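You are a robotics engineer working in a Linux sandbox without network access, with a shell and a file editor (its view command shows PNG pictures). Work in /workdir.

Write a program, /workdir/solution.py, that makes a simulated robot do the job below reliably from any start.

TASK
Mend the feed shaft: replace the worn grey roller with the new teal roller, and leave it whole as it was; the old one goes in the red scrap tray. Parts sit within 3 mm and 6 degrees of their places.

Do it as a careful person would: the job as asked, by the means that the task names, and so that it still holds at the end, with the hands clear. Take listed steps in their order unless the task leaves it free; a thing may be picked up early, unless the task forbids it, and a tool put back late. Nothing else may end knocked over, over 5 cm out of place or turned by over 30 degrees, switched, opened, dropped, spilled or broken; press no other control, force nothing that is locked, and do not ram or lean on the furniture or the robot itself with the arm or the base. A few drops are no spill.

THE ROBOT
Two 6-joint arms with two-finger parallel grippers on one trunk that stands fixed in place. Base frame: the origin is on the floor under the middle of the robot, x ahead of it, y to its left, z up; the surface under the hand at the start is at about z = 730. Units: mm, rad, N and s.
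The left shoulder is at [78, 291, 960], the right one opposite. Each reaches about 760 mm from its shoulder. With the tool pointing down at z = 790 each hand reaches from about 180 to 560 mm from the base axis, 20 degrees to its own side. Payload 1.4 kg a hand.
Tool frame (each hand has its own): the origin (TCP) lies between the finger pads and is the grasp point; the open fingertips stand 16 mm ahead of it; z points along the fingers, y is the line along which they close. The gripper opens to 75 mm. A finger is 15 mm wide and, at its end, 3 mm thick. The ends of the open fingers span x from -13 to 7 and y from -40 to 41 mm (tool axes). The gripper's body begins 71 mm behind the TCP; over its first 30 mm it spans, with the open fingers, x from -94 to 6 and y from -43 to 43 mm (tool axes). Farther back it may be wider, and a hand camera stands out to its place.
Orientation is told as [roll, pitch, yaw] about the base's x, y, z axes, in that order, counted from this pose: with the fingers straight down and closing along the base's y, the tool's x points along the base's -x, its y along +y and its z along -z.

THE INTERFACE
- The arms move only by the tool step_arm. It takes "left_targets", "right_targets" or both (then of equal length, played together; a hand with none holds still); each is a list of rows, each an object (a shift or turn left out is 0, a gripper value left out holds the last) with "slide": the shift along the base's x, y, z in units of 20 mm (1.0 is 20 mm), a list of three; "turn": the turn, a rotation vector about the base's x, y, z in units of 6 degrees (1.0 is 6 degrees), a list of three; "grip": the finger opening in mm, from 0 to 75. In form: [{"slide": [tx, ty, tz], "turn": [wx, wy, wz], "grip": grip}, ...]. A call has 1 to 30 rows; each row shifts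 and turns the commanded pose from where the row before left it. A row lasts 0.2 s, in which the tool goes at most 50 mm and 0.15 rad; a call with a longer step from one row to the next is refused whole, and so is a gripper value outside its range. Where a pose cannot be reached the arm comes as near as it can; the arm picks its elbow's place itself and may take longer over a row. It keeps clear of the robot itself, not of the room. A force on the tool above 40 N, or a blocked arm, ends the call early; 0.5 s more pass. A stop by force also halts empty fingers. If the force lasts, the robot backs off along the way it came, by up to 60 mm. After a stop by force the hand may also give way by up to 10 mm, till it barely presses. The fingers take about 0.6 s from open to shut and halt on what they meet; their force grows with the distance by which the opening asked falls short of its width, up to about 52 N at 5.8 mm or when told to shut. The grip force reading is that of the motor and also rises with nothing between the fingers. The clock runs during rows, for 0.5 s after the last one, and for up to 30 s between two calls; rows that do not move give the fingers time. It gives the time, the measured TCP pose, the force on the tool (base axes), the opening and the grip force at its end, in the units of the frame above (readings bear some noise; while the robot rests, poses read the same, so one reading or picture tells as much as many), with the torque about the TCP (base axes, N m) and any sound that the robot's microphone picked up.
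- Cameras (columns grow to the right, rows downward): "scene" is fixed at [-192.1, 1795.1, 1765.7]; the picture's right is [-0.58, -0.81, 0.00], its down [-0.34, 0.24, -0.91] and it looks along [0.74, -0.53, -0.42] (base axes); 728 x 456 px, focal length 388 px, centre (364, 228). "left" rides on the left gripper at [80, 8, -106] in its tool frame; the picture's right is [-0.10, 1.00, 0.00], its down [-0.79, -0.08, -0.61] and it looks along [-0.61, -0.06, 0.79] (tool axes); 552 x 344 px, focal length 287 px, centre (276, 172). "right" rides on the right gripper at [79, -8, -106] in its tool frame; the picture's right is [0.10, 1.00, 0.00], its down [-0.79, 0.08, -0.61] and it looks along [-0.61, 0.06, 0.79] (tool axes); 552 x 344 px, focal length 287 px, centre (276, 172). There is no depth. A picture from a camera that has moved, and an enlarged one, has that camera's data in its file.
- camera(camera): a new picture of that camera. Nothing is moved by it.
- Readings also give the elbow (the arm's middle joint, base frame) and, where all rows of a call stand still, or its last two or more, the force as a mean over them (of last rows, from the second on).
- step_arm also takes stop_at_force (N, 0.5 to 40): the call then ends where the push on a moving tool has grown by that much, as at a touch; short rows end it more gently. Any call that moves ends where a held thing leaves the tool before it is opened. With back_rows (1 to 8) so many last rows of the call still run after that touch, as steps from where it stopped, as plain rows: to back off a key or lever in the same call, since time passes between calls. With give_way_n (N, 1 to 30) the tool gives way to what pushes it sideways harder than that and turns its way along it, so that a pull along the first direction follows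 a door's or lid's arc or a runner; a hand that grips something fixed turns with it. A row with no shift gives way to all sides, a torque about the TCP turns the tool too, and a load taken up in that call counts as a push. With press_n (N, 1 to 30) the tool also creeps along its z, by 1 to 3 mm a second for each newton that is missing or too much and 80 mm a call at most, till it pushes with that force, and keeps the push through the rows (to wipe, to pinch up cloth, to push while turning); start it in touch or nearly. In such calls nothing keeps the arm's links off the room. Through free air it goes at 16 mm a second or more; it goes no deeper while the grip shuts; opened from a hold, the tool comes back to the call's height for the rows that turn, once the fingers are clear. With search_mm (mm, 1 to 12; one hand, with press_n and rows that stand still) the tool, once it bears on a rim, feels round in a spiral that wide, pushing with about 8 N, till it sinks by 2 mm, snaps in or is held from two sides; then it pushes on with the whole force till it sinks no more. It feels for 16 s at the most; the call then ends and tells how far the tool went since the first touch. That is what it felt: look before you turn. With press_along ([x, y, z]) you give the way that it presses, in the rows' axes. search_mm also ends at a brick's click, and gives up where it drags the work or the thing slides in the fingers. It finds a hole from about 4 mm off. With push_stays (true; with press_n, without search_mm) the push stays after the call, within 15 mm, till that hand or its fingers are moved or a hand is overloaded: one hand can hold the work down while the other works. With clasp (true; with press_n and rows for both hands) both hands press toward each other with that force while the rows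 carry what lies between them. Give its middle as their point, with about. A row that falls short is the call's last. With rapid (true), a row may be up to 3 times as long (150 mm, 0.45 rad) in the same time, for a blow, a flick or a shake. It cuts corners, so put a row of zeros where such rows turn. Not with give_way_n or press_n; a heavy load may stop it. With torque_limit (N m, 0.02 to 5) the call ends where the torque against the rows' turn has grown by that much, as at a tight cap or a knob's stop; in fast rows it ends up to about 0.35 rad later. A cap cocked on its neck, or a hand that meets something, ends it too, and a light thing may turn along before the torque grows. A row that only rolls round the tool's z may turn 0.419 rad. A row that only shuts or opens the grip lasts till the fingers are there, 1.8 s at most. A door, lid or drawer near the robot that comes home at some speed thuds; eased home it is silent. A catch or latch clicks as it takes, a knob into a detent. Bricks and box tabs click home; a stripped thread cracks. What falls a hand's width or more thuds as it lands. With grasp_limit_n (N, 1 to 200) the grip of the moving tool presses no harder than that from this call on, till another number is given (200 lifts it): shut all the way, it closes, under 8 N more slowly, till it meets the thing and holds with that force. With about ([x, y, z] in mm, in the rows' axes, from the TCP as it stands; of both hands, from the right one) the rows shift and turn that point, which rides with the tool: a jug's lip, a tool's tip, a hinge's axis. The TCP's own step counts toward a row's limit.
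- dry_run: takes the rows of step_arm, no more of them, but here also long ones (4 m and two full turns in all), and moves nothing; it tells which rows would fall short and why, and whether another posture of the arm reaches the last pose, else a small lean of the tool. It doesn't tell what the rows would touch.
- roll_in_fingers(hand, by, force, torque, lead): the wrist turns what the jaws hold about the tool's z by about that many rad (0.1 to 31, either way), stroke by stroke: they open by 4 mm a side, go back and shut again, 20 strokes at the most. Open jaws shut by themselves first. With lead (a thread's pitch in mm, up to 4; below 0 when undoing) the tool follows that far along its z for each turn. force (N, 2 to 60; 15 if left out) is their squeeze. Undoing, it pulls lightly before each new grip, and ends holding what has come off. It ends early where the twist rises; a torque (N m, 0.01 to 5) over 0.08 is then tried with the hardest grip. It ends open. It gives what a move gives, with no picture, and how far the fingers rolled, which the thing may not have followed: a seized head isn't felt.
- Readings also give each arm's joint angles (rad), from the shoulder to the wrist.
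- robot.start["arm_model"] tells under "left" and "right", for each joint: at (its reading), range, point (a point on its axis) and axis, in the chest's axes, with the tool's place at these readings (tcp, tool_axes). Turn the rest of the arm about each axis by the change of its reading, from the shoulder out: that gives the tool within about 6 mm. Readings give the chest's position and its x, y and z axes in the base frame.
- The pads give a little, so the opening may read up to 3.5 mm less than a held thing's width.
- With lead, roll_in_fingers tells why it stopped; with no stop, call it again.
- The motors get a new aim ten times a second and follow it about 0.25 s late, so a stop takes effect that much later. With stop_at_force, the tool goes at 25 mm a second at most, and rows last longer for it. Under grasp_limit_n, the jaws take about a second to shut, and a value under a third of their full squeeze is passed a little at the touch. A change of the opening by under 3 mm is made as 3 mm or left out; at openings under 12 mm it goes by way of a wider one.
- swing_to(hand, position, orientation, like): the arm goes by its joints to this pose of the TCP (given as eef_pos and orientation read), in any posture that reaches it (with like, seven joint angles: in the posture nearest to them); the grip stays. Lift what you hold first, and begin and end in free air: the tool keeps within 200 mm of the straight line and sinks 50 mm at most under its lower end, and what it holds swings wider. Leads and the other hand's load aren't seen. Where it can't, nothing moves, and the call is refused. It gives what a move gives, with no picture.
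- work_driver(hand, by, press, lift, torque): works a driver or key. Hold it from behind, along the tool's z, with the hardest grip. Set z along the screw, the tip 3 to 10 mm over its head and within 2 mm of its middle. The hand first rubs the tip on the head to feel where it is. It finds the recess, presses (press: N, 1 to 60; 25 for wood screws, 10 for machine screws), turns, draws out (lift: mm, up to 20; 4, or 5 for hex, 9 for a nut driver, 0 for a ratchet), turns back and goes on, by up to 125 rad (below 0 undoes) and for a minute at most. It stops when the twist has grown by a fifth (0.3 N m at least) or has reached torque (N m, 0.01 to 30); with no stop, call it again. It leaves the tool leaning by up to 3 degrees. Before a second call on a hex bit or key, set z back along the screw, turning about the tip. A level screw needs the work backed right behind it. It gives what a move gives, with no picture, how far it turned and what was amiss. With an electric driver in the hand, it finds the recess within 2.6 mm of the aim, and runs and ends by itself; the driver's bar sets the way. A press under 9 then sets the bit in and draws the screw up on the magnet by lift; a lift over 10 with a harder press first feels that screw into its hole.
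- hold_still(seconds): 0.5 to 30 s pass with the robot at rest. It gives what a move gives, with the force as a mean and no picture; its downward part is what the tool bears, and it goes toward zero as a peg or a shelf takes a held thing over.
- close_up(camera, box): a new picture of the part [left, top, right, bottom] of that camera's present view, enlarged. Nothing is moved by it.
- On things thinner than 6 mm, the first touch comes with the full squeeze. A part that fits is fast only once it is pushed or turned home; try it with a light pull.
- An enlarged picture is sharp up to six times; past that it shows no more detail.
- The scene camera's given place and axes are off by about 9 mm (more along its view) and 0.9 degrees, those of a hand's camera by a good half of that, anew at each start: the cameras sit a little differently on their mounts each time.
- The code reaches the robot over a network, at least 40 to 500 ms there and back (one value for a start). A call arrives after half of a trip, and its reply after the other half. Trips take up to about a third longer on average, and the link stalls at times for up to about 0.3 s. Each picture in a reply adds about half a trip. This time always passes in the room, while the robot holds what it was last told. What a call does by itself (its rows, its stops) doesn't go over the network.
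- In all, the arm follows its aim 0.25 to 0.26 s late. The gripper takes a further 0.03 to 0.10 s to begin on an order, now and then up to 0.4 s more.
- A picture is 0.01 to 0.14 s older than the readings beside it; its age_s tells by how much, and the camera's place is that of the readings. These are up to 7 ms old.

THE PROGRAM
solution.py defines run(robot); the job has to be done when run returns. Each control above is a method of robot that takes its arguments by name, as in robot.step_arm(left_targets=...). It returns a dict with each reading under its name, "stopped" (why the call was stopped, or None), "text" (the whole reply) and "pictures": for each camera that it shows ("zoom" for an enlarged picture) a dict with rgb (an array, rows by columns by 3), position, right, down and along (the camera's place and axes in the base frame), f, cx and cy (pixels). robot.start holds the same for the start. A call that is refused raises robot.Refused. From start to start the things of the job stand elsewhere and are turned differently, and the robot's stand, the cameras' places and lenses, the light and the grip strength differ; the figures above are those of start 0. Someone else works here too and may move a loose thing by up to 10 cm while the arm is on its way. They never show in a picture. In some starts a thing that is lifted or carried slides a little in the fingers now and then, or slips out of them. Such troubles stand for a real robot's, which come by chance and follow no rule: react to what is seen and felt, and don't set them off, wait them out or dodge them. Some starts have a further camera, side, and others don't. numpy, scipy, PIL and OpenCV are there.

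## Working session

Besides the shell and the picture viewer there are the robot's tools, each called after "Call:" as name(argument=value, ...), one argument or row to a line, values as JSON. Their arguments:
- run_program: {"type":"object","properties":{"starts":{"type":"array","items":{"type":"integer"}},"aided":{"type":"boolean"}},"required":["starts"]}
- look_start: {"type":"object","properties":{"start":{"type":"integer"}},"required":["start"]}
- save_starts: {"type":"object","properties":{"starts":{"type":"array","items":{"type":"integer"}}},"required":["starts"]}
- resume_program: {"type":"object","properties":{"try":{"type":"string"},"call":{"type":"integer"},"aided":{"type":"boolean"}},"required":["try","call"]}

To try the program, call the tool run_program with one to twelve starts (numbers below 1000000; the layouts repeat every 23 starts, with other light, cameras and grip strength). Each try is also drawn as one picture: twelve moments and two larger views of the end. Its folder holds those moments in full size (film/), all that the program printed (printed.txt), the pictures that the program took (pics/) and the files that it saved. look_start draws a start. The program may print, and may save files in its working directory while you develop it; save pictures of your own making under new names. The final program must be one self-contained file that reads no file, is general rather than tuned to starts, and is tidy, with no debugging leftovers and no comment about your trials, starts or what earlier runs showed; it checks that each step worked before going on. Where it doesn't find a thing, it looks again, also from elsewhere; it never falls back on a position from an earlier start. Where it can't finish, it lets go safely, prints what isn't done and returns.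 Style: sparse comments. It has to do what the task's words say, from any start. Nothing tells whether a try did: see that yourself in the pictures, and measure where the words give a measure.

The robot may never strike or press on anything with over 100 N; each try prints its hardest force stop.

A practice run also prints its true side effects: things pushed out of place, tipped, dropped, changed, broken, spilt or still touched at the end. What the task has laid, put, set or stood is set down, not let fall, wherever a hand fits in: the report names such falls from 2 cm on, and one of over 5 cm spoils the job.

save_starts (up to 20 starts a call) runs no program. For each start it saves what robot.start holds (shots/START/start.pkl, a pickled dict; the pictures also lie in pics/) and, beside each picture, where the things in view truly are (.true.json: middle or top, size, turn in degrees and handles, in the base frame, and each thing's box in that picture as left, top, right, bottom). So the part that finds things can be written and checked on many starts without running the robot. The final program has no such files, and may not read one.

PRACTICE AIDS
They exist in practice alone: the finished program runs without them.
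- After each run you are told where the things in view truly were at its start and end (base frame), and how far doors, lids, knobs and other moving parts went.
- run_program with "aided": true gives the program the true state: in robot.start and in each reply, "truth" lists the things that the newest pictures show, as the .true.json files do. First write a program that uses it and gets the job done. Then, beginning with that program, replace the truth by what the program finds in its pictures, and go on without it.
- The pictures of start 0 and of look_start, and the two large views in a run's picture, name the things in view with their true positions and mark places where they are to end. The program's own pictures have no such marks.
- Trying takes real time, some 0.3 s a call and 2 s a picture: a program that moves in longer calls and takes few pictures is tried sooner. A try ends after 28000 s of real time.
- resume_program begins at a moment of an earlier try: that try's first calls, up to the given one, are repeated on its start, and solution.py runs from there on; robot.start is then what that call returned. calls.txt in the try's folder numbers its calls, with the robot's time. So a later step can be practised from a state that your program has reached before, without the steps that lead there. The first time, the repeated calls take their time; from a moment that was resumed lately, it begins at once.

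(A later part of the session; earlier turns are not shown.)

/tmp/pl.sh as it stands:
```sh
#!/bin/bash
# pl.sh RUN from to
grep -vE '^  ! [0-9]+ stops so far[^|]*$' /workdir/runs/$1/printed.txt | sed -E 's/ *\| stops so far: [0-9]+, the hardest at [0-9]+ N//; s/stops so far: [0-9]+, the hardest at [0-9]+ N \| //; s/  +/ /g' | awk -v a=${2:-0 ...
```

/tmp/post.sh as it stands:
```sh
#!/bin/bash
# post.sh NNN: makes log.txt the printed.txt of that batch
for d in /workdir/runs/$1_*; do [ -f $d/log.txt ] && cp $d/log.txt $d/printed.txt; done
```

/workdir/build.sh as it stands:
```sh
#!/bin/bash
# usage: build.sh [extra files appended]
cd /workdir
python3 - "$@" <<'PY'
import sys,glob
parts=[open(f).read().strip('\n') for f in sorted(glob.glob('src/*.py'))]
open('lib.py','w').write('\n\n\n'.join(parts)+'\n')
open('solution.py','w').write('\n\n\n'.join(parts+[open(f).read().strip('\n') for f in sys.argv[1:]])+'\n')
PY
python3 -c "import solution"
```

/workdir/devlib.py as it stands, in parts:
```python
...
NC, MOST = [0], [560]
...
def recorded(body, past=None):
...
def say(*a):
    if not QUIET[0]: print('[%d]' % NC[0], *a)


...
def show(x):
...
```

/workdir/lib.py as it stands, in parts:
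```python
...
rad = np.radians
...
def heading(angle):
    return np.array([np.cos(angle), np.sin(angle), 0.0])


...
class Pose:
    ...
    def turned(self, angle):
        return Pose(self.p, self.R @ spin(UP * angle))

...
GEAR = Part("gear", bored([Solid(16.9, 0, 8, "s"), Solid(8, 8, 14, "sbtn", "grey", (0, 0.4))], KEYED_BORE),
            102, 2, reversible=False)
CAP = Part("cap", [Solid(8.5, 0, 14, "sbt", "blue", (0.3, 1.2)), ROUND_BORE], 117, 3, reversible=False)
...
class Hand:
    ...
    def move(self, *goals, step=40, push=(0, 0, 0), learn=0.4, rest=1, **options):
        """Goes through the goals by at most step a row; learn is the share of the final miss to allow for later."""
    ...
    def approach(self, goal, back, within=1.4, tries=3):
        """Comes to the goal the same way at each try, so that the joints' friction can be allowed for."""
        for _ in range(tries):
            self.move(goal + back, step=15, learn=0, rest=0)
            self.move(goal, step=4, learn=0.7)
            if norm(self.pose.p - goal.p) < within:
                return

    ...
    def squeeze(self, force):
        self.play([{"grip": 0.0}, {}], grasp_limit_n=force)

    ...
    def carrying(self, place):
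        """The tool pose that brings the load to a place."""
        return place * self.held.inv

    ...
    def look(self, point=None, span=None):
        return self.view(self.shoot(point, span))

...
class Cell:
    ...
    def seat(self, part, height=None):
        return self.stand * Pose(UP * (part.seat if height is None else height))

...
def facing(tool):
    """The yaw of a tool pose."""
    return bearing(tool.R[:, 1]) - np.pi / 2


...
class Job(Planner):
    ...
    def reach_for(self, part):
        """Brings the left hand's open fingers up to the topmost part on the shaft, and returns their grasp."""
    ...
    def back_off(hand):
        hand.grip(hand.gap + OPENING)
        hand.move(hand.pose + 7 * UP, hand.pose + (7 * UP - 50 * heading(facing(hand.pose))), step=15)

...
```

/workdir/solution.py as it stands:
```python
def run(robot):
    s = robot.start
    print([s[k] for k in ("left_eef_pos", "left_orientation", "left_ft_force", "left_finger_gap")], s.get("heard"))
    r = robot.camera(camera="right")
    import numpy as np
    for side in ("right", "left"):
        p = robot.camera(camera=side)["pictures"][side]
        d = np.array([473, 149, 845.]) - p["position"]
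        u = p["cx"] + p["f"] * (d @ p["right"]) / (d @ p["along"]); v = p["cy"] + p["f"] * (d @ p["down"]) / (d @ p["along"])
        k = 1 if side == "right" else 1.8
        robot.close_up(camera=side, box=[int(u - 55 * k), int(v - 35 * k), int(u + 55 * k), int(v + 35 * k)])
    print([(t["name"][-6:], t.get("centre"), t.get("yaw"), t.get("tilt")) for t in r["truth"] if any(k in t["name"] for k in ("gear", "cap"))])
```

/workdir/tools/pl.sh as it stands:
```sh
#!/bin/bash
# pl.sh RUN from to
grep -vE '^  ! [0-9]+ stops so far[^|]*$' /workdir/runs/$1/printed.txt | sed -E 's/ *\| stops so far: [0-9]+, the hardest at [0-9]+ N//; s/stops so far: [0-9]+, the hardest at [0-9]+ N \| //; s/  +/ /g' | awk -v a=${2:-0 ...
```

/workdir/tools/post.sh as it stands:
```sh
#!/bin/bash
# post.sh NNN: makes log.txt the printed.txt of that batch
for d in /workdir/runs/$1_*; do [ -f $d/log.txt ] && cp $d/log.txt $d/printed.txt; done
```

Call:
resume_program(
  try="058_start106",
  call=307,
  aided=true,
)

```text
start 106: the program ran to its end; ended at 556 s after 5 calls; force stops 0; side effects: fs cap is still touched; picture: runs/065_start106/film.png
truly, at the start (base frame, mm): feed shaft stand middle [473.0, 148.0, 792.0], turned -91.0 degrees; new teal roller middle [398.0, -24.0, 754.0], turned 161.0 degrees; shaft spacer middle [473.0, 148.0, 798.0], turned -91.0 degrees; feed roller middle [473.0, 148.0, 819.0], turned -91.0 degrees; drive gear middle [473.0, 148.0, 839.0], turned -91.0 degrees; retaining cap middle [473.0, 148.0, 854.0], turned -91.0 degrees; worn grey roller middle [476.0, 148.0, 775.0], turned -91.0 degrees; scrap top [422.0, 336.0, 734.0], turned -95.0 degrees; roller board middle [380.0, -96.0, 734.0], turned -73.0 degrees; red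 scrap tray middle [422.0, 336.0, 746.0], turned -95.0 degrees; feed shaft leaflet middle [665.0, 167.0, 863.0], turned -95.0 degrees
truly, at the end (base frame, mm): feed shaft stand middle [473.0, 149.0, 792.0], turned -91.0 degrees; bronze bush middle [473.0, 148.0, 755.0], turned -90.0 degrees; new teal roller middle [477.0, 148.0, 775.0], turned -90.0 degrees; shaft spacer middle [473.0, 148.0, 798.0], turned -90.0 degrees; feed roller middle [473.0, 148.0, 819.0], turned -90.0 degrees; drive gear middle [473.0, 149.0, 839.0], turned -134.0 degrees; retaining cap middle [473.0, 149.0, 855.0], turned -93.0 degrees; worn grey roller middle [422.0, 339.0, 749.0], turned -63.0 degrees; scrap top [423.0, 336.0, 734.0], turned -95.0 degrees; roller board middle [381.0, -96.0, 734.0], turned -73.0 degrees; feed shaft leaflet middle [665.0, 167.0, 863.0], turned -95.0 degrees; red scrap tray middle [423.0, 336.0, 746.0], turned -95.0 degrees
[[468.4, 153.1, 859.3], [0.038, -0.475, -0.607], [-6.2, 2.8, 23.6], 15.8] None
[('e gear', [473.0, 149.0, 839.0], -135.0, 0), ('ng cap', [473.0, 149.0, 855.0], -93.0, 0)]
```

```bash
cd /workdir; python3 - <<'EOF'
import cv2,numpy as np,glob
rows=[]
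for r in ('064','065'):
    fs=sorted(glob.glob('runs/%s_start106/pics/*zoom.png'%r))[-2:]
    rows.append(np.hstack([cv2.resize((255*(cv2.imread(f)/255.)**.7).astype('u1'),(640,408)) for f in fs]))
cv2.imwrite('v/a.png',np.vstack(rows))
EOF
```

```text
(no output)
```

View /workdir/v/a.png

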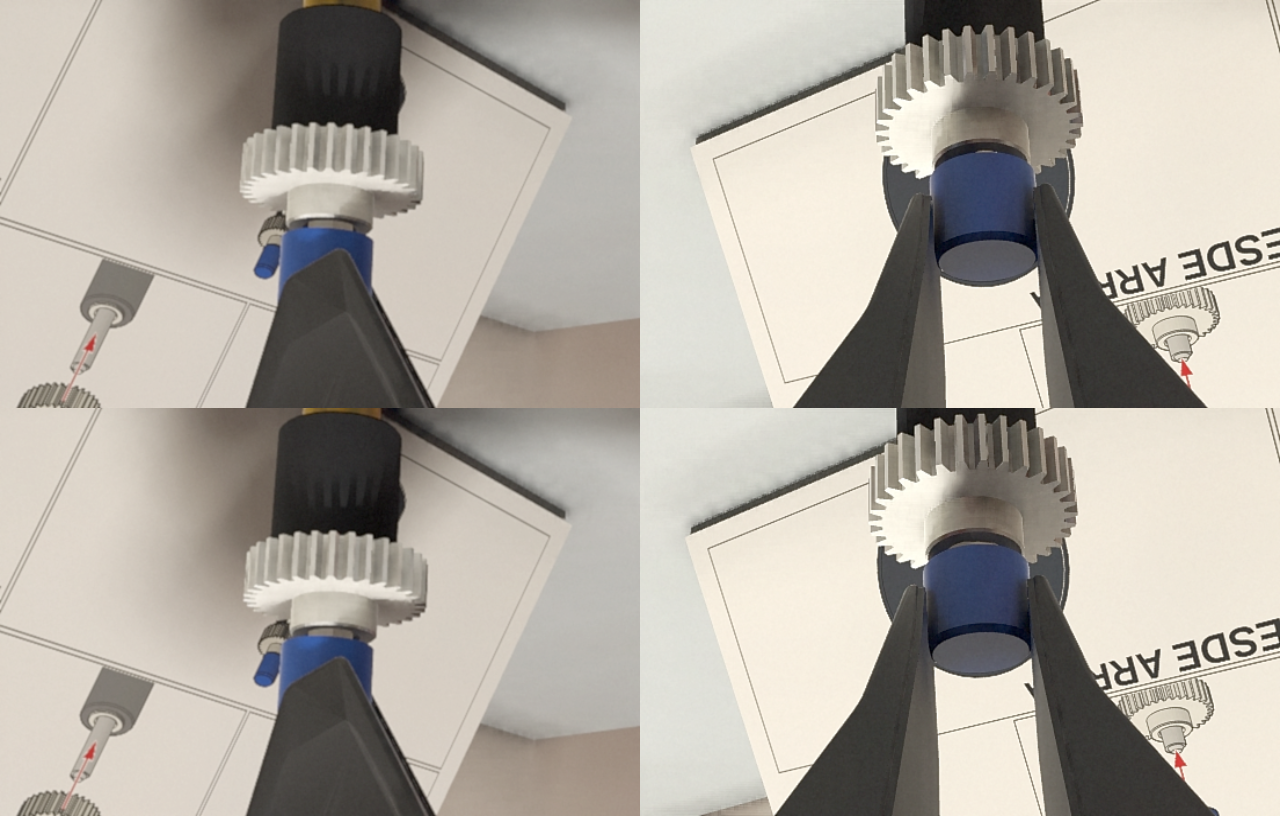

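```bash
cd /workdir; ./build.sh devlib.py exp_main.py
cat exp2.py | head -40
```

```text
trace(Job, 'pick', 'set_down', 'take_off', 'scrap', 'put_on', 'press_on_top', 'press_by_sides', 'true_up', 'reach_for', 'push_cap', 'find', 'recover', 'check', enter=True)
trace(Job, 'see_load', 'sight', 'inspect', 'sight_stand', 'gauge', 'pull_cap', 'hold_stand', 'find_tray', 'seated', 'survey', 'find_stand', 'threaded', 'watch')
trace(Hand, 'touch_down', 'close_on', 'feel_down'); trace(Job, 'ease_on')
MOST[0] = 700
NAMES = 'bronze bush', 'new teal roller', 'shaft spacer', 'feed roller', 'drive gear'
SEEN, DONE = {}, set()


def tr(c):
    SEEN.update({t['name']: t for t in c.left.robot.last['truth'] if 'centre' in t})
    return [int(SEEN[n]['yaw'] - SEEN['feed shaft stand']['yaw'] + 180) % 360 - 180 for n in NAMES if n in SEEN], SEEN['feed shaft stand']['yaw']


_true_up = Job.true_up


def true_up(c):
    if len(c.stack) not in DONE:
        DONE.add(len(c.stack)); tr(c)
        hand, grasp = c.left, c.reach_for(NEW); say('R before', tr(c), show(grasp))
        tool = c.seat(NEW) * grasp.tool; turn = rad([9, -18, 18, -9][int(c.stand.p[0] + len(c.stack)) % 4])
        hand.approach(tool, -12 * heading(facing(tool))); hand.squeeze(20)
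        hand.move(c.stand.turned(turn) * c.stand.inv * hand.pose, step=2, learn=0)
        c.back_off(hand); say('R turned by %.0f' % np.degrees(turn), tr(c))
    _true_up(c); say('R trued', tr(c))


Job.true_up = true_up


def body(c):
    c.work(); c.finish(); say('undone', list(c.left_undone()), 'setbacks', c.setbacks)


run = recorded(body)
```

Call:
run_program(
  starts=[106],
  aided=true,
)

```text
start 106: the program ran to its end; ended at 613 s after 336 calls; force stops 0; side effects: none; picture: runs/066_start106/film.png
truly, at the start (base frame, mm): feed shaft stand middle [473.0, 148.0, 792.0], turned -91.0 degrees; new teal roller middle [398.0, -24.0, 754.0], turned 161.0 degrees; shaft spacer middle [473.0, 148.0, 798.0], turned -91.0 degrees; feed roller middle [473.0, 148.0, 819.0], turned -91.0 degrees; drive gear middle [473.0, 148.0, 839.0], turned -91.0 degrees; retaining cap middle [473.0, 148.0, 854.0], turned -91.0 degrees; worn grey roller middle [476.0, 148.0, 775.0], turned -91.0 degrees; scrap top [422.0, 336.0, 734.0], turned -95.0 degrees; roller board middle [380.0, -96.0, 734.0], turned -73.0 degrees; red scrap tray middle [422.0, 336.0, 746.0], turned -95.0 degrees; feed shaft leaflet middle [665.0, 167.0, 863.0], turned -95.0 degrees
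truly, at the end (base frame, mm): feed shaft stand middle [473.0, 149.0, 792.0], turned -90.0 degrees; bronze bush middle [473.0, 149.0, 755.0], turned -91.0 degrees; new teal roller middle [477.0, 148.0, 775.0], turned -92.0 degrees; shaft spacer middle [473.0, 149.0, 798.0], turned -92.0 degrees; feed roller middle [473.0, 149.0, 819.0], turned -88.0 degrees; drive gear middle [473.0, 149.0, 839.0], turned -91.0 degrees; retaining cap middle [473.0, 149.0, 854.0], turned -94.0 degrees; worn grey roller middle [423.0, 338.0, 749.0], turned -63.0 degrees; scrap top [424.0, 336.0, 734.0], turned -95.0 degrees; red scrap tray middle [424.0, 336.0, 746.0], turned -95.0 degrees; roller board middle [381.0, -96.0, 734.0], turned -73.0 degrees
[336] undone [] setbacks 0
```

```bash
cd /workdir; /tmp/post.sh 066; /tmp/pl.sh 066_start106 288 320 | cut -c1-130; cat > exp3.py <<'EOF'
MOST[0] = 1500
NAMES = 'bronze bush', 'new teal roller', 'shaft spacer', 'feed roller', 'drive gear', 'feed shaft stand'
SEEN = {}


def yaws(c):
    SEEN.update({t['name']: t for t in c.left.robot.last.get('truth', []) if 'centre' in t})
    return np.array([SEEN[n]['yaw'] if n in SEEN else 0 for n in NAMES])


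def body(c):
    hand = c.left; hand.look(); tool = hand.carrying(c.seat(CAP)); rng = np.random.default_rng(1); last = yaws(c)
    for k in range(40):
        aside = (0, 1.5, 3, 4.5)[k % 4] * heading(rng.uniform(0, 6.3)); line = []
        for force in (4, 8, 12, 16, 0):
            hand.move(tool + (aside - force / 8 * UP) if force else tool + 2.5 * UP, push=-force * UP, step=3, learn=0, rest=2)
            y = yaws(c); d = y - last; last = y
            line.append('%d' % hand.force[2] + (str(d.astype(int).tolist()).replace(' ', '') if np.abs(d).max() > 1 else ''))
        say(k, aside[:2].round(1), *line)
        if c.cap_fast: return


run = recorded(body, PAST)
EOF
```

```text
[289] sight_stand q [0.78] F [1. 1. 1.] gap 74.9
[289] watch True q [0.78] F [1. 1. 1.] gap 74.9
[291] see_load <[ 5. -2.5 20.2] tilt [-24.8 14.3] z-0.87 yaw 150> q [0.99 0.99] F [-1. 0. 1.] gap 15.8
[294] gauge <[ -0.1 1.8 130.4] tilt [-0.2 -0.3] yaw -0> q [0.85 0.75 0.97] F [0. 0. 2.] gap 15.8
[298] gauge <[ 0.7 1.1 128.6] tilt [ 0.2 -0.2] yaw -0> q [0.86 0.77 0.97] F [-0. -0. 2.] gap 15.8
[302] ease_on <[ 0.3 -0.2 119.5] tilt [-0.1 0.1] yaw 0> q [] F [-1. 0. 1.] gap 15.8
[304] gauge <[ 0.4 0. 119.2] tilt [-0.1 0.1] yaw 0> q [0.89 0.79 0.97] F [-1. 0. 1.] gap 15.8
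[304] threaded True q [0.89 0.79 0.97] F [-1. 0. 1.] gap 15.8
[304] push_cap L <[472.6 142. 868.8] tilt [ 24.3 -15. ] z-0.87 yaw -31> 24
 ! 310 heard: snap 
[315] sight_stand q [0.81] F [ 3. -2. 0.] gap 35.6
[315] seated True q [0.73 0.81 0.84]
[315] check
[315] true_up
[318] sight_stand q [0.7] F [-3. -2. -1.] gap 74.9
[318] flat_turn -1.7
```

```bash
cd /workdir; sed -i 's/recorded(body, PAST)/recorded(body, ("runs\/066_start106", 304))/' exp3.py; ./build.sh devlib.py exp3.py
```

```text
(no output)
```

Call:
resume_program(
  try="066_start106",
  call=304,
  aided=true,
)

```text
start 106: the program ran to its end; ended at 983 s after 201 calls; force stops 0; side effects: fs cap is still touched; picture: runs/067_start106/film.png
truly, at the start (base frame, mm): feed shaft stand middle [473.0, 148.0, 792.0], turned -91.0 degrees; new teal roller middle [398.0, -24.0, 754.0], turned 161.0 degrees; shaft spacer middle [473.0, 148.0, 798.0], turned -91.0 degrees; feed roller middle [473.0, 148.0, 819.0], turned -91.0 degrees; drive gear middle [473.0, 148.0, 839.0], turned -91.0 degrees; retaining cap middle [473.0, 148.0, 854.0], turned -91.0 degrees; worn grey roller middle [476.0, 148.0, 775.0], turned -91.0 degrees; scrap top [422.0, 336.0, 734.0], turned -95.0 degrees; roller board middle [380.0, -96.0, 734.0], turned -73.0 degrees; red scrap tray middle [422.0, 336.0, 746.0], turned -95.0 degrees; feed shaft leaflet middle [665.0, 167.0, 863.0], turned -95.0 degrees
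truly, at the end (base frame, mm): feed shaft stand middle [473.0, 149.0, 792.0], turned -90.0 degrees; bronze bush middle [473.0, 149.0, 755.0], turned -91.0 degrees; new teal roller middle [477.0, 148.0, 775.0], turned -92.0 degrees; shaft spacer middle [474.0, 149.0, 798.0], turned -92.0 degrees; feed roller middle [474.0, 149.0, 819.0], turned -88.0 degrees; drive gear middle [474.0, 149.0, 839.0], turned -91.0 degrees; retaining cap middle [472.0, 150.0, 861.0], turned -95.0 degrees; worn grey roller middle [423.0, 338.0, 749.0], turned -63.0 degrees; scrap top [424.0, 336.0, 734.0], turned -95.0 degrees; roller board middle [381.0, -96.0, 734.0], turned -73.0 degrees; feed shaft leaflet middle [665.0, 167.0, 863.0], turned -95.0 degrees; red scrap tray middle [424.0, 336.0, 746.0], turned -95.0 degrees
```

```bash
cd /workdir; cut -c1-150 runs/067_start106/log.txt | tail -45
```

```text
[310] 0 [-0. -0.] 9 15 18 22 0
[315] 1 [ 1.4 -0.4] 8 14 18 23 -1
[320] 2 [1.8 2.4] 7 12 18 22 0
[325] 3 [ 4.3 -1.4] 8 14 20 23 0
[330] 4 [-0.  0.] 6 11 16 22 0
[335] 5 [-1.3  0.7] 4 11 16 19 0
[340] 6 [ 1.4 -2.6] 8 12 17 24 0
[345] 7 [-3.8  2.4] 4 6 13 16 0
[350] 8 [-0. -0.] 5 12 17 22 -2
[355] 9 [1.5 0.3] 4 9 17 20 -2
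[360] 10 [ 0.1 -3. ] 3 10 14 20 0
[365] 11 [-4.4 -1.1] 2 6 9 15 0
[370] 12 [-0.  0.] 2 10 12 18 -1
[375] 13 [ 0.4 -1.5] 0 7 12 18 0
[380] 14 [-1.   2.8] 0 5 10 15 0
[385] 15 [-4.3  1.3] 0 1 7 14 0
[390] 16 [0. 0.] 1 7 13 16 -1
[395] 17 [-1.2  0.8] 1 4 9 15 -1
[400] 18 [0.9 2.9] 0 6 9 17 -1
[405] 19 [-0.4  4.5] 0 5 10 15 -1
[410] 20 [ 0. -0.] 1 5 10 15 0
[415] 21 [-0.3  1.5] 0 5 10 17 -1
[420] 22 [-3.   0.3] 0 2 11 12 -1
[425] 23 [ 4.5 -0.5] 3 10 15 19 -1
[430] 24 [ 0. -0.] 1 7 10 14 0
[435] 25 [-0.2 -1.5] 1 6 9 15 -1
[440] 26 [-2.9 -0.8] 0 4 9 14 0
[445] 27 [-0.8  4.4] 1 5 8 14 0
[450] 28 [0. 0.] 1 6 10 15 0
[455] 29 [ 1.5 -0.3] 0 5 11 16 -1
[460] 30 [-3.  -0.3] 0 4 9 12 -1
[465] 31 [3.4 3. ] 0 5 12 17 0
[470] 32 [-0. -0.] 0 5 9 15 0
[475] 33 [ 0.3 -1.5] 1 5 8 14 -1
[480] 34 [-2.3 -2. ] 1 2 6 12 0
[485] 35 [ 3.9 -2.2] 0 4 10 17 -1
[490] 36 [0. 0.] 0 1 8 10 0
[495] 37 [-1.5 -0.3] 2 1 7 12 -1
[500] 38 [-2.9  0.7] 1 3 3 10 -1
[505] 39 [4.2 1.7] 0 3 9 13 0
[505] cpu 3 MB 150
```

```bash
cd /workdir; cat > exp3.py <<'EOF'
MOST[0] = 1500
NAMES = 'new teal roller', 'feed roller', 'drive gear', 'feed shaft stand'
SEEN = {}


def yaws(c):
    SEEN.update({t['name']: t for t in c.left.robot.last.get('truth', []) if 'centre' in t})
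    return [int(SEEN[n]['yaw']) + 91 if n in SEEN else None for n in NAMES]


def body(c):
    hand = c.left; hand.look()
    if CAP not in c.stack: c.stack.append(CAP)
    for force in (2, 5):
        grasp = c.reach_for(GEAR); tool = c.seat(GEAR) * grasp.tool
        hand.approach(tool, -12 * heading(facing(tool))); hand.squeeze(force); start = hand.pose; line = []
        say('force', force, hand.gap, hand.robot.last['left_finger_force'], yaws(c), show(grasp))
        for turn in (10, 20, 30, 40, 50, 30, 0, -10, -20, -30, -40, -50, -30, 0):
            hand.move(c.stand.turned(rad(turn)) * c.stand.inv * start, step=3, learn=0)
            say(turn, yaws(c), SEEN['feed shaft stand']['centre'][:2], hand.robot.last['left_wrist_torque'][2], hand.force.round(0))
        c.back_off(hand)


run = recorded(body, ("runs/066_start106", 315))
EOF
./build.sh devlib.py exp3.py
```

```text
(no output)
```

Call:
resume_program(
  try="066_start106",
  call=315,
  aided=true,
)

```text
start 106: the program ran to its end; ended at 653 s after 46 calls; force stops 0; side effects: none; picture: runs/068_start106/film.png
truly, at the start (base frame, mm): feed shaft stand middle [473.0, 148.0, 792.0], turned -91.0 degrees; new teal roller middle [398.0, -24.0, 754.0], turned 161.0 degrees; shaft spacer middle [473.0, 148.0, 798.0], turned -91.0 degrees; feed roller middle [473.0, 148.0, 819.0], turned -91.0 degrees; drive gear middle [473.0, 148.0, 839.0], turned -91.0 degrees; retaining cap middle [473.0, 148.0, 854.0], turned -91.0 degrees; worn grey roller middle [476.0, 148.0, 775.0], turned -91.0 degrees; scrap top [422.0, 336.0, 734.0], turned -95.0 degrees; roller board middle [380.0, -96.0, 734.0], turned -73.0 degrees; red scrap tray middle [422.0, 336.0, 746.0], turned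 -95.0 degrees; feed shaft leaflet middle [665.0, 167.0, 863.0], turned -95.0 degrees
truly, at the end (base frame, mm): feed shaft stand middle [473.0, 149.0, 792.0], turned -90.0 degrees; bronze bush middle [472.0, 149.0, 755.0], turned -71.0 degrees; new teal roller middle [476.0, 150.0, 775.0], turned -71.0 degrees; shaft spacer middle [473.0, 149.0, 798.0], turned -85.0 degrees; feed roller middle [473.0, 149.0, 819.0], turned -79.0 degrees; drive gear middle [472.0, 149.0, 839.0], turned -66.0 degrees; retaining cap middle [473.0, 149.0, 854.0], turned -94.0 degrees; worn grey roller middle [423.0, 338.0, 749.0], turned -63.0 degrees; scrap top [424.0, 336.0, 734.0], turned -95.0 degrees; red scrap tray middle [424.0, 336.0, 746.0], turned -95.0 degrees; feed shaft leaflet middle [665.0, 167.0, 863.0], turned -95.0 degrees; roller board middle [381.0, -96.0, 734.0], turned -73.0 degrees
```

```bash
cd /workdir; cut -c1-120 runs/068_start106/log.txt | tail -45
```

```text
[323] force 2 32.8 5.7 [-1, 3, 0, 1] G(yaw -195 pitch 30)
[324] 10 [-1, 3, 10, 1] [473.0, 149.0] -0.01 [-3.  2.  0.]
[325] 20 [-1, 3, 20, 1] [473.0, 149.0] -0.03 [-3.  2.  0.]
[326] 30 [-1, 4, 26, 1] [473.0, 149.0] -0.15 [ 1. -1.  2.]
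[327] 40 [-1, 5, 27, 1] [473.0, 149.0] -0.11 [ 2. -0.  2.]
[328] 50 [-1, 3, 25, 1] [473.0, 149.0] -0.03 [-5.  2. -1.]
[329] 30 [-7, -14, 5, 1] [473.0, 149.0] 0.01 [ 2. -2.  1.]
[330] 0 [-14, -31, -23, 1] [473.0, 149.0] 0.08 [ 3. -2.  1.]
[331] -10 [-14, -32, -24, 1] [473.0, 149.0] 0.16 [-1. -1.  0.]
[332] -20 [-14, -32, -24, 0] [473.0, 149.0] 0.08 [-1. -0.  1.]
[333] -30 [-15, -32, -25, 0] [473.0, 149.0] 0.15 [ 1. -1.  2.]
[334] -40 [-15, -32, -25, 0] [473.0, 149.0] 0.15 [-4.  0.  0.]
[335] -50 [-15, -31, -24, 0] [473.0, 149.0] 0.07 [ 1. -1.  1.]
[336] -30 [1, -14, -4, 0] [473.0, 149.0] -0.08 [ 4. -2. -0.]
[337] 0 [16, 6, 24, 0] [473.0, 149.0] -0.09 [1. 0. 1.]
[345] force 5 33.1 8.9 [16, 6, 23, 0] G(yaw -195 pitch 30)
[346] 10 [17, 7, 27, 1] [473.0, 149.0] -0.13 [-3.  2.  1.]
[347] 20 [17, 7, 27, 1] [473.0, 149.0] -0.14 [ 2. -0.  1.]
[348] 30 [17, 7, 26, 1] [473.0, 149.0] -0.13 [-3.  2.  0.]
[349] 40 [17, 8, 28, 1] [473.0, 149.0] -0.14 [-2.  2. -0.]
[350] 50 [17, 8, 27, 1] [473.0, 149.0] -0.1 [-3.  2. -0.]
[351] 30 [5, -7, 8, 1] [473.0, 149.0] -0.01 [ 2. -2.  2.]
[352] 0 [-8, -28, -22, 1] [473.0, 149.0] 0.04 [ 2. -2. -0.]
[353] -10 [-8, -29, -24, 1] [473.0, 149.0] 0.18 [ 2. -1.  3.]
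[354] -20 [-8, -29, -23, 1] [473.0, 149.0] 0.03 [ 0. -0.  3.]
[355] -30 [-8, -29, -24, 1] [473.0, 149.0] 0.15 [-4. -0.  0.]
[356] -40 [-8, -30, -25, 1] [473.0, 149.0] 0.13 [ 4. -1.  1.]
[357] -50 [-8, -29, -23, 1] [473.0, 149.0] 0.08 [-4.  1. -1.]
[358] -30 [4, -11, -4, 1] [473.0, 149.0] -0.09 [1. 0. 3.]
[359] 0 [20, 12, 25, 1] [473.0, 149.0] -0.06 [ 2. -1.  2.]
[361] cpu 1 MB 185
```

```bash
cd /workdir; ./build.sh; cmp solution.py /tmp/solution_058.py && echo same
```

```text
same
```

Call:
run_program(
  starts=[229,252,115,116,117,118,119,120,121,127,135,136],
)

```text
start 229: the program ran to its end; ended at 760 s after 456 calls; force stops 0; side effects: none; picture: runs/069_start229/film.png
truly, at the start (base frame, mm): feed shaft stand middle [409.0, 12.0, 792.0], turned 12.0 degrees; new teal roller middle [679.0, -191.0, 745.0], turned -128.0 degrees; shaft spacer middle [409.0, 12.0, 798.0], turned 12.0 degrees; feed roller middle [409.0, 12.0, 819.0], turned 12.0 degrees; drive gear middle [409.0, 12.0, 839.0], turned 12.0 degrees; retaining cap middle [409.0, 12.0, 854.0], turned 12.0 degrees; worn grey roller middle [408.0, 15.0, 775.0], turned 12.0 degrees; scrap top [278.0, 164.0, 734.0], turned -44.0 degrees; red scrap tray middle [278.0, 164.0, 746.0], turned -44.0 degrees; feed shaft leaflet middle [631.0, 200.0, 863.0], turned -50.0 degrees; roller board middle [594.0, -89.0, 734.0], turned -38.0 degrees
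truly, at the end (base frame, mm): feed shaft stand middle [410.0, 13.0, 792.0], turned 14.0 degrees; bronze bush middle [410.0, 13.0, 755.0], turned 12.0 degrees; new teal roller middle [409.0, 17.0, 775.0], turned 15.0 degrees; shaft spacer middle [410.0, 13.0, 798.0], turned 6.0 degrees; feed roller middle [410.0, 13.0, 819.0], turned 25.0 degrees; drive gear middle [410.0, 13.0, 839.0], turned 19.0 degrees; retaining cap middle [410.0, 13.0, 854.0], turned 14.0 degrees; worn grey roller middle [279.0, 173.0, 749.0], turned -5.0 degrees; scrap top [279.0, 162.0, 734.0], turned -44.0 degrees; red scrap tray middle [279.0, 162.0, 746.0], turned -44.0 degrees; school goods board middle [375.0, 375.0, 569.0], turned -45.0 degrees; feed shaft leaflet middle [631.0, 200.0, 863.0], turned -50.0 degrees
Setback: the new teal roller isn't where it was
Setback: the new teal roller isn't where it was
Done: the shaft is mended and the worn roller scrapped.

start 252: the program ran to its end; ended at 648 s after 387 calls; force stops 0; side effects: none; picture: runs/069_start252/film.png
truly, at the start (base frame, mm): feed shaft stand middle [409.0, 12.0, 792.0], turned 12.0 degrees; new teal roller middle [679.0, -191.0, 745.0], turned -128.0 degrees; shaft spacer middle [409.0, 12.0, 798.0], turned 12.0 degrees; feed roller middle [409.0, 12.0, 819.0], turned 12.0 degrees; drive gear middle [409.0, 12.0, 839.0], turned 12.0 degrees; retaining cap middle [409.0, 12.0, 854.0], turned 12.0 degrees; worn grey roller middle [408.0, 15.0, 775.0], turned 12.0 degrees; scrap top [278.0, 164.0, 734.0], turned -44.0 degrees; red scrap tray middle [278.0, 164.0, 746.0], turned -44.0 degrees; feed shaft leaflet middle [631.0, 200.0, 863.0], turned -50.0 degrees; roller board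 middle [594.0, -89.0, 734.0], turned -38.0 degrees
truly, at the end (base frame, mm): feed shaft stand middle [409.0, 12.0, 792.0], turned 12.0 degrees; bronze bush middle [409.0, 12.0, 755.0], turned 12.0 degrees; new teal roller middle [408.0, 16.0, 775.0], turned 10.0 degrees; shaft spacer middle [409.0, 12.0, 798.0], turned 14.0 degrees; feed roller middle [409.0, 11.0, 819.0], turned 13.0 degrees; drive gear middle [409.0, 11.0, 839.0], turned 12.0 degrees; retaining cap middle [409.0, 12.0, 854.0], turned 14.0 degrees; worn grey roller middle [278.0, 172.0, 749.0], turned -2.0 degrees; scrap top [279.0, 162.0, 734.0], turned -44.0 degrees; red scrap tray middle [279.0, 162.0, 746.0], turned -44.0 degrees; feed shaft leaflet middle [631.0, 200.0, 863.0], turned -50.0 degrees
Done: the shaft is mended and the worn roller scrapped.

start 115: the program ran to its end; ended at 522 s after 339 calls; force stops 0; side effects: none; picture: runs/069_start115/film.png
truly, at the start (base frame, mm): feed shaft stand middle [500.0, 103.0, 792.0], turned -129.0 degrees; new teal roller middle [428.0, -133.0, 754.0], turned -110.0 degrees; shaft spacer middle [500.0, 103.0, 798.0], turned -129.0 degrees; feed roller middle [500.0, 103.0, 819.0], turned -129.0 degrees; drive gear middle [500.0, 103.0, 839.0], turned -129.0 degrees; retaining cap middle [500.0, 103.0, 854.0], turned -129.0 degrees; worn grey roller middle [503.0, 101.0, 775.0], turned -129.0 degrees; scrap top [490.0, 319.0, 734.0], turned -73.0 degrees; red scrap tray middle [490.0, 319.0, 746.0], turned -73.0 degrees; roller board middle [407.0, -167.0, 734.0], turned -85.0 degrees; feed shaft leaflet middle [722.0, 88.0, 863.0], turned -94.0 degrees
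truly, at the end (base frame, mm): feed shaft stand middle [500.0, 103.0, 792.0], turned -129.0 degrees; bronze bush middle [500.0, 103.0, 755.0], turned -129.0 degrees; new teal roller middle [504.0, 101.0, 775.0], turned -130.0 degrees; shaft spacer middle [501.0, 103.0, 798.0], turned -134.0 degrees; feed roller middle [501.0, 104.0, 819.0], turned -128.0 degrees; drive gear middle [501.0, 103.0, 839.0], turned -130.0 degrees; retaining cap middle [500.0, 103.0, 854.0], turned -129.0 degrees; worn grey roller middle [495.0, 321.0, 749.0], turned -85.0 degrees; scrap top [491.0, 319.0, 734.0], turned -73.0 degrees; red scrap tray middle [491.0, 319.0, 746.0], turned -73.0 degrees; roller board middle [407.0, -167.0, 734.0], turned -85.0 degrees
Done: the shaft is mended and the worn roller scrapped.

start 116: the program ran to its end; ended at 559 s after 364 calls; force stops 0; side effects: none; picture: runs/069_start116/film.png
truly, at the start (base frame, mm): feed shaft stand middle [480.0, 20.0, 792.0], turned -81.0 degrees; new teal roller middle [491.0, -262.0, 754.0], turned -4.0 degrees; drive gear middle [480.0, 20.0, 839.0], turned -81.0 degrees; worn grey roller middle [484.0, 20.0, 775.0], turned -81.0 degrees; scrap top [521.0, 194.0, 734.0], turned -125.0 degrees; red scrap tray middle [521.0, 194.0, 746.0], turned -125.0 degrees; roller board middle [546.0, -271.0, 734.0], turned -97.0 degrees
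truly, at the end (base frame, mm): feed shaft stand middle [481.0, 20.0, 792.0], turned -81.0 degrees; bronze bush middle [481.0, 19.0, 755.0], turned -81.0 degrees; new teal roller middle [484.0, 20.0, 775.0], turned -83.0 degrees; shaft spacer middle [481.0, 20.0, 798.0], turned -77.0 degrees; feed roller middle [481.0, 20.0, 819.0], turned -77.0 degrees; drive gear middle [481.0, 20.0, 839.0], turned -79.0 degrees; retaining cap middle [481.0, 20.0, 854.0], turned -82.0 degrees; worn grey roller middle [524.0, 197.0, 749.0], turned -80.0 degrees; scrap top [522.0, 193.0, 734.0], turned -125.0 degrees; red scrap tray middle [522.0, 193.0, 746.0], turned -125.0 degrees; roller board middle [546.0, -271.0, 734.0], turned -97.0 degrees
Done: the shaft is mended and the worn roller scrapped.

start 117: the program ran to its end; ended at 545 s after 353 calls; force stops 0; side effects: none; picture: runs/069_start117/film.png
truly, at the start (base frame, mm): feed shaft stand middle [419.0, -61.0, 792.0], turned -51.0 degrees; new teal roller middle [602.0, -52.0, 754.0], turned 120.0 degrees; shaft spacer middle [419.0, -61.0, 798.0], turned -51.0 degrees; feed roller middle [419.0, -61.0, 819.0], turned -51.0 degrees; drive gear middle [419.0, -61.0, 839.0], turned -51.0 degrees; retaining cap middle [419.0, -61.0, 854.0], turned -51.0 degrees; worn grey roller middle [422.0, -58.0, 775.0], turned -51.0 degrees; scrap top [302.0, 103.0, 734.0], turned -43.0 degrees; red scrap tray middle [302.0, 103.0, 746.0], turned -43.0 degrees; roller board middle [614.0, -139.0, 734.0], turned -32.0 degrees
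truly, at the end (base frame, mm): feed shaft stand middle [419.0, -61.0, 792.0], turned -51.0 degrees; bronze bush middle [419.0, -61.0, 755.0], turned -51.0 degrees; new teal roller middle [422.0, -58.0, 775.0], turned -51.0 degrees; shaft spacer middle [419.0, -61.0, 798.0], turned -51.0 degrees; feed roller middle [419.0, -61.0, 819.0], turned -52.0 degrees; drive gear middle [419.0, -61.0, 839.0], turned -52.0 degrees; retaining cap middle [419.0, -61.0, 854.0], turned -50.0 degrees; worn grey roller middle [304.0, 107.0, 749.0], turned -56.0 degrees; scrap top [304.0, 101.0, 734.0], turned -43.0 degrees; red scrap tray middle [304.0, 101.0, 746.0], turned -43.0 degrees; clay bar middle [311.0, 304.0, 583.0], turned -45.0 degrees; school goods board middle [375.0, 304.0, 569.0], turned -45.0 degrees
Done: the shaft is mended and the worn roller scrapped.

start 118: the program ran to its end; ended at 695 s after 427 calls; force stops 0; side effects: none; picture: runs/069_start118/film.png
truly, at the start (base frame, mm): feed shaft stand middle [466.0, -89.0, 792.0], turned -143.0 degrees; new teal roller middle [435.0, -288.0, 754.0], turned -26.0 degrees; feed roller middle [466.0, -89.0, 819.0], turned -143.0 degrees; drive gear middle [466.0, -89.0, 839.0], turned -143.0 degrees; retaining cap middle [466.0, -89.0, 854.0], turned -143.0 degrees; worn grey roller middle [468.0, -92.0, 775.0], turned -143.0 degrees; scrap top [541.0, 163.0, 734.0], turned -92.0 degrees; roller board middle [465.0, -308.0, 734.0], turned -84.0 degrees; red scrap tray middle [541.0, 163.0, 746.0], turned -92.0 degrees
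truly, at the end (base frame, mm): feed shaft stand middle [466.0, -88.0, 792.0], turned -142.0 degrees; bronze bush middle [466.0, -88.0, 755.0], turned -142.0 degrees; new teal roller middle [468.0, -91.0, 775.0], turned -143.0 degrees; shaft spacer middle [466.0, -88.0, 798.0], turned -120.0 degrees; feed roller middle [466.0, -89.0, 819.0], turned -142.0 degrees; drive gear middle [466.0, -88.0, 839.0], turned -142.0 degrees; retaining cap middle [466.0, -88.0, 854.0], turned -141.0 degrees; worn grey roller middle [542.0, 162.0, 749.0], turned -105.0 degrees; scrap top [542.0, 163.0, 734.0], turned -92.0 degrees; roller board middle [465.0, -308.0, 734.0], turned -84.0 degrees; red scrap tray middle [542.0, 163.0, 746.0], turned -92.0 degrees
Setback: the spacer isn't where it was
Done: the shaft is mended and the worn roller scrapped.

start 119: the program ran to its end; ended at 564 s after 359 calls; force stops 0; side effects: none; picture: runs/069_start119/film.png
truly, at the start (base frame, mm): feed shaft stand middle [465.0, 207.0, 792.0], turned -98.0 degrees; new teal roller middle [440.0, -126.0, 754.0], turned -48.0 degrees; shaft spacer middle [465.0, 207.0, 798.0], turned -98.0 degrees; feed roller middle [465.0, 207.0, 819.0], turned -98.0 degrees; drive gear middle [465.0, 207.0, 839.0], turned -98.0 degrees; retaining cap middle [465.0, 207.0, 854.0], turned -98.0 degrees; worn grey roller middle [468.0, 207.0, 775.0], turned -98.0 degrees; scrap top [491.0, 363.0, 734.0], turned -97.0 degrees; roller board middle [459.0, -33.0, 734.0], turned -91.0 degrees; red scrap tray middle [491.0, 363.0, 746.0], turned -97.0 degrees; feed shaft leaflet middle [716.0, 229.0, 863.0], turned -90.0 degrees
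truly, at the end (base frame, mm): feed shaft stand middle [464.0, 209.0, 792.0], turned -96.0 degrees; bronze bush middle [464.0, 210.0, 755.0], turned -99.0 degrees; new teal roller middle [468.0, 209.0, 775.0], turned -97.0 degrees; shaft spacer middle [465.0, 209.0, 798.0], turned -97.0 degrees; feed roller middle [464.0, 209.0, 819.0], turned -98.0 degrees; drive gear middle [465.0, 209.0, 839.0], turned -95.0 degrees; retaining cap middle [464.0, 209.0, 854.0], turned -94.0 degrees; worn grey roller middle [493.0, 363.0, 749.0], turned -75.0 degrees; scrap top [491.0, 363.0, 734.0], turned -97.0 degrees; red scrap tray middle [491.0, 363.0, 746.0], turned -97.0 degrees; roller board middle [459.0, -33.0, 734.0], turned -91.0 degrees
Done: the shaft is mended and the worn roller scrapped.

start 120: the program ran to its end; ended at 540 s after 358 calls; force stops 0; side effects: none; picture: runs/069_start120/film.png
truly, at the start (base frame, mm): feed shaft stand middle [464.0, 80.0, 792.0], turned -99.0 degrees; new teal roller middle [591.0, -199.0, 752.0], turned 153.0 degrees; shaft spacer middle [464.0, 80.0, 798.0], turned -99.0 degrees; feed roller middle [464.0, 80.0, 819.0], turned -99.0 degrees; drive gear middle [464.0, 80.0, 839.0], turned -99.0 degrees; retaining cap middle [464.0, 80.0, 854.0], turned -99.0 degrees; worn grey roller middle [467.0, 79.0, 775.0], turned -99.0 degrees; scrap top [513.0, 288.0, 734.0], turned -78.0 degrees; red scrap tray middle [513.0, 288.0, 746.0], turned -78.0 degrees; roller board middle [490.0, -129.0, 734.0], turned -80.0 degrees
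truly, at the end (base frame, mm): feed shaft stand middle [464.0, 80.0, 792.0], turned -99.0 degrees; bronze bush middle [464.0, 80.0, 755.0], turned -99.0 degrees; new teal roller middle [468.0, 80.0, 775.0], turned -99.0 degrees; shaft spacer middle [464.0, 80.0, 798.0], turned -103.0 degrees; feed roller middle [464.0, 80.0, 819.0], turned -102.0 degrees; drive gear middle [464.0, 80.0, 839.0], turned -108.0 degrees; retaining cap middle [464.0, 80.0, 854.0], turned -102.0 degrees; worn grey roller middle [515.0, 289.0, 749.0], turned -68.0 degrees; scrap top [515.0, 288.0, 734.0], turned -78.0 degrees; red scrap tray middle [515.0, 288.0, 746.0], turned -78.0 degrees; roller board middle [490.0, -128.0, 734.0], turned -80.0 degrees
Done: the shaft is mended and the worn roller scrapped.

start 121: the program ran to its end; ended at 1525 s after 935 calls; force stops 0; side effects: none; picture: runs/069_start121/film.png
truly, at the start (base frame, mm): feed shaft stand middle [513.0, 86.0, 792.0], turned -44.0 degrees; new teal roller middle [388.0, -211.0, 754.0], turned -142.0 degrees; shaft spacer middle [513.0, 86.0, 798.0], turned -44.0 degrees; feed roller middle [513.0, 86.0, 819.0], turned -44.0 degrees; drive gear middle [513.0, 86.0, 839.0], turned -44.0 degrees; retaining cap middle [513.0, 86.0, 854.0], turned -44.0 degrees; worn grey roller middle [515.0, 89.0, 775.0], turned -44.0 degrees; scrap top [440.0, 284.0, 734.0], turned -126.0 degrees; red scrap tray middle [440.0, 284.0, 746.0], turned -126.0 degrees; roller board middle [426.0, -188.0, 734.0], turned -72.0 degrees
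truly, at the end (base frame, mm): feed shaft stand middle [514.0, 86.0, 792.0], turned -44.0 degrees; bronze bush middle [514.0, 87.0, 755.0], turned -45.0 degrees; new teal roller middle [517.0, 89.0, 775.0], turned -45.0 degrees; shaft spacer middle [514.0, 86.0, 798.0], turned -39.0 degrees; feed roller middle [514.0, 86.0, 819.0], turned -43.0 degrees; drive gear middle [514.0, 87.0, 839.0], turned -39.0 degrees; retaining cap middle [514.0, 86.0, 854.0], turned -51.0 degrees; worn grey roller middle [441.0, 288.0, 749.0], turned -3.0 degrees; scrap top [443.0, 284.0, 734.0], turned -126.0 degrees; red scrap tray middle [443.0, 284.0, 746.0], turned -126.0 degrees; roller board middle [426.0, -188.0, 734.0], turned -72.0 degrees
Setback: the cap doesn't snap home
Setback: the cap doesn't snap home
Setback: the cap doesn't snap home
Done: the shaft is mended and the worn roller scrapped.

start 127: the program ran to its end; ended at 631 s after 400 calls; force stops 0; side effects: none; picture: runs/069_start127/film.png
truly, at the start (base frame, mm): feed shaft stand middle [472.0, -76.0, 792.0], turned -124.0 degrees; new teal roller middle [545.0, -277.0, 752.0], turned -154.0 degrees; shaft spacer middle [472.0, -76.0, 798.0], turned -124.0 degrees; feed roller middle [472.0, -76.0, 819.0], turned -124.0 degrees; drive gear middle [472.0, -76.0, 839.0], turned -124.0 degrees; retaining cap middle [472.0, -76.0, 854.0], turned -124.0 degrees; worn grey roller middle [475.0, -78.0, 775.0], turned -124.0 degrees; scrap top [465.0, 127.0, 734.0], turned -94.0 degrees; red scrap tray middle [465.0, 127.0, 746.0], turned -94.0 degrees; roller board middle [447.0, -287.0, 734.0], turned -63.0 degrees
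truly, at the end (base frame, mm): feed shaft stand middle [472.0, -76.0, 792.0], turned -124.0 degrees; bronze bush middle [473.0, -76.0, 755.0], turned -127.0 degrees; new teal roller middle [475.0, -78.0, 775.0], turned -125.0 degrees; shaft spacer middle [472.0, -76.0, 798.0], turned -129.0 degrees; feed roller middle [472.0, -76.0, 819.0], turned -129.0 degrees; drive gear middle [472.0, -76.0, 839.0], turned -112.0 degrees; retaining cap middle [472.0, -76.0, 854.0], turned -123.0 degrees; worn grey roller middle [469.0, 127.0, 749.0], turned -92.0 degrees; scrap top [467.0, 126.0, 734.0], turned -94.0 degrees; roller board middle [447.0, -287.0, 734.0], turned -63.0 degrees; red scrap tray middle [467.0, 126.0, 746.0], turned -94.0 degrees
Done: the shaft is mended and the worn roller scrapped.

start 135: the program ran to its end; ended at 911 s after 523 calls; force stops 0; side effects: none; picture: runs/069_start135/film.png
truly, at the start (base frame, mm): feed shaft stand middle [436.0, 214.0, 792.0], turned -95.0 degrees; new teal roller middle [545.0, -151.0, 754.0], turned -41.0 degrees; shaft spacer middle [436.0, 214.0, 798.0], turned -95.0 degrees; feed roller middle [436.0, 214.0, 819.0], turned -95.0 degrees; drive gear middle [436.0, 214.0, 839.0], turned -95.0 degrees; retaining cap middle [436.0, 214.0, 854.0], turned -95.0 degrees; worn grey roller middle [440.0, 214.0, 775.0], turned -95.0 degrees; scrap top [412.0, 361.0, 734.0], turned -86.0 degrees; red scrap tray middle [412.0, 361.0, 746.0], turned -86.0 degrees; roller board middle [460.0, -125.0, 734.0], turned -78.0 degrees
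truly, at the end (base frame, mm): feed shaft stand middle [430.0, 219.0, 792.0], turned -89.0 degrees; new teal roller middle [434.0, 219.0, 775.0], turned -91.0 degrees; shaft spacer middle [431.0, 219.0, 798.0], turned -91.0 degrees; feed roller middle [431.0, 219.0, 819.0], turned -91.0 degrees; drive gear middle [430.0, 219.0, 839.0], turned -77.0 degrees; retaining cap middle [430.0, 219.0, 854.0], turned -94.0 degrees; worn grey roller middle [412.0, 361.0, 749.0], turned -56.0 degrees; scrap top [414.0, 361.0, 734.0], turned -87.0 degrees; red scrap tray middle [414.0, 361.0, 746.0], turned -87.0 degrees; roller board middle [460.0, -125.0, 734.0], turned -78.0 degrees
Setback: the new teal roller isn't where it was
Done: the shaft is mended and the worn roller scrapped.

start 136: the program ran to its end; ended at 600 s after 367 calls; force stops 0; side effects: none; picture: runs/069_start136/film.png
truly, at the start (base frame, mm): feed shaft stand middle [486.0, 103.0, 792.0], turned -87.0 degrees; new teal roller middle [397.0, -107.0, 754.0], turned 5.0 degrees; shaft spacer middle [486.0, 103.0, 798.0], turned -87.0 degrees; feed roller middle [486.0, 103.0, 819.0], turned -87.0 degrees; drive gear middle [486.0, 103.0, 839.0], turned -87.0 degrees; retaining cap middle [486.0, 103.0, 854.0], turned -87.0 degrees; worn grey roller middle [489.0, 103.0, 775.0], turned -87.0 degrees; scrap top [431.0, 275.0, 734.0], turned -111.0 degrees; roller board middle [405.0, -180.0, 734.0], turned -98.0 degrees; red scrap tray middle [431.0, 275.0, 746.0], turned -111.0 degrees; feed shaft leaflet middle [680.0, -51.0, 863.0], turned -100.0 degrees
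truly, at the end (base frame, mm): feed shaft stand middle [486.0, 103.0, 792.0], turned -87.0 degrees; bronze bush middle [486.0, 103.0, 755.0], turned -86.0 degrees; new teal roller middle [490.0, 104.0, 775.0], turned -85.0 degrees; shaft spacer middle [486.0, 103.0, 798.0], turned -87.0 degrees; feed roller middle [486.0, 103.0, 819.0], turned -84.0 degrees; drive gear middle [486.0, 103.0, 839.0], turned -84.0 degrees; retaining cap middle [486.0, 103.0, 854.0], turned -80.0 degrees; worn grey roller middle [436.0, 277.0, 749.0], turned -73.0 degrees; scrap top [433.0, 275.0, 734.0], turned -111.0 degrees; red scrap tray middle [433.0, 275.0, 746.0], turned -111.0 degrees; roller board middle [405.0, -180.0, 734.0], turned -98.0 degrees
Done: the shaft is mended and the worn roller scrapped.
```

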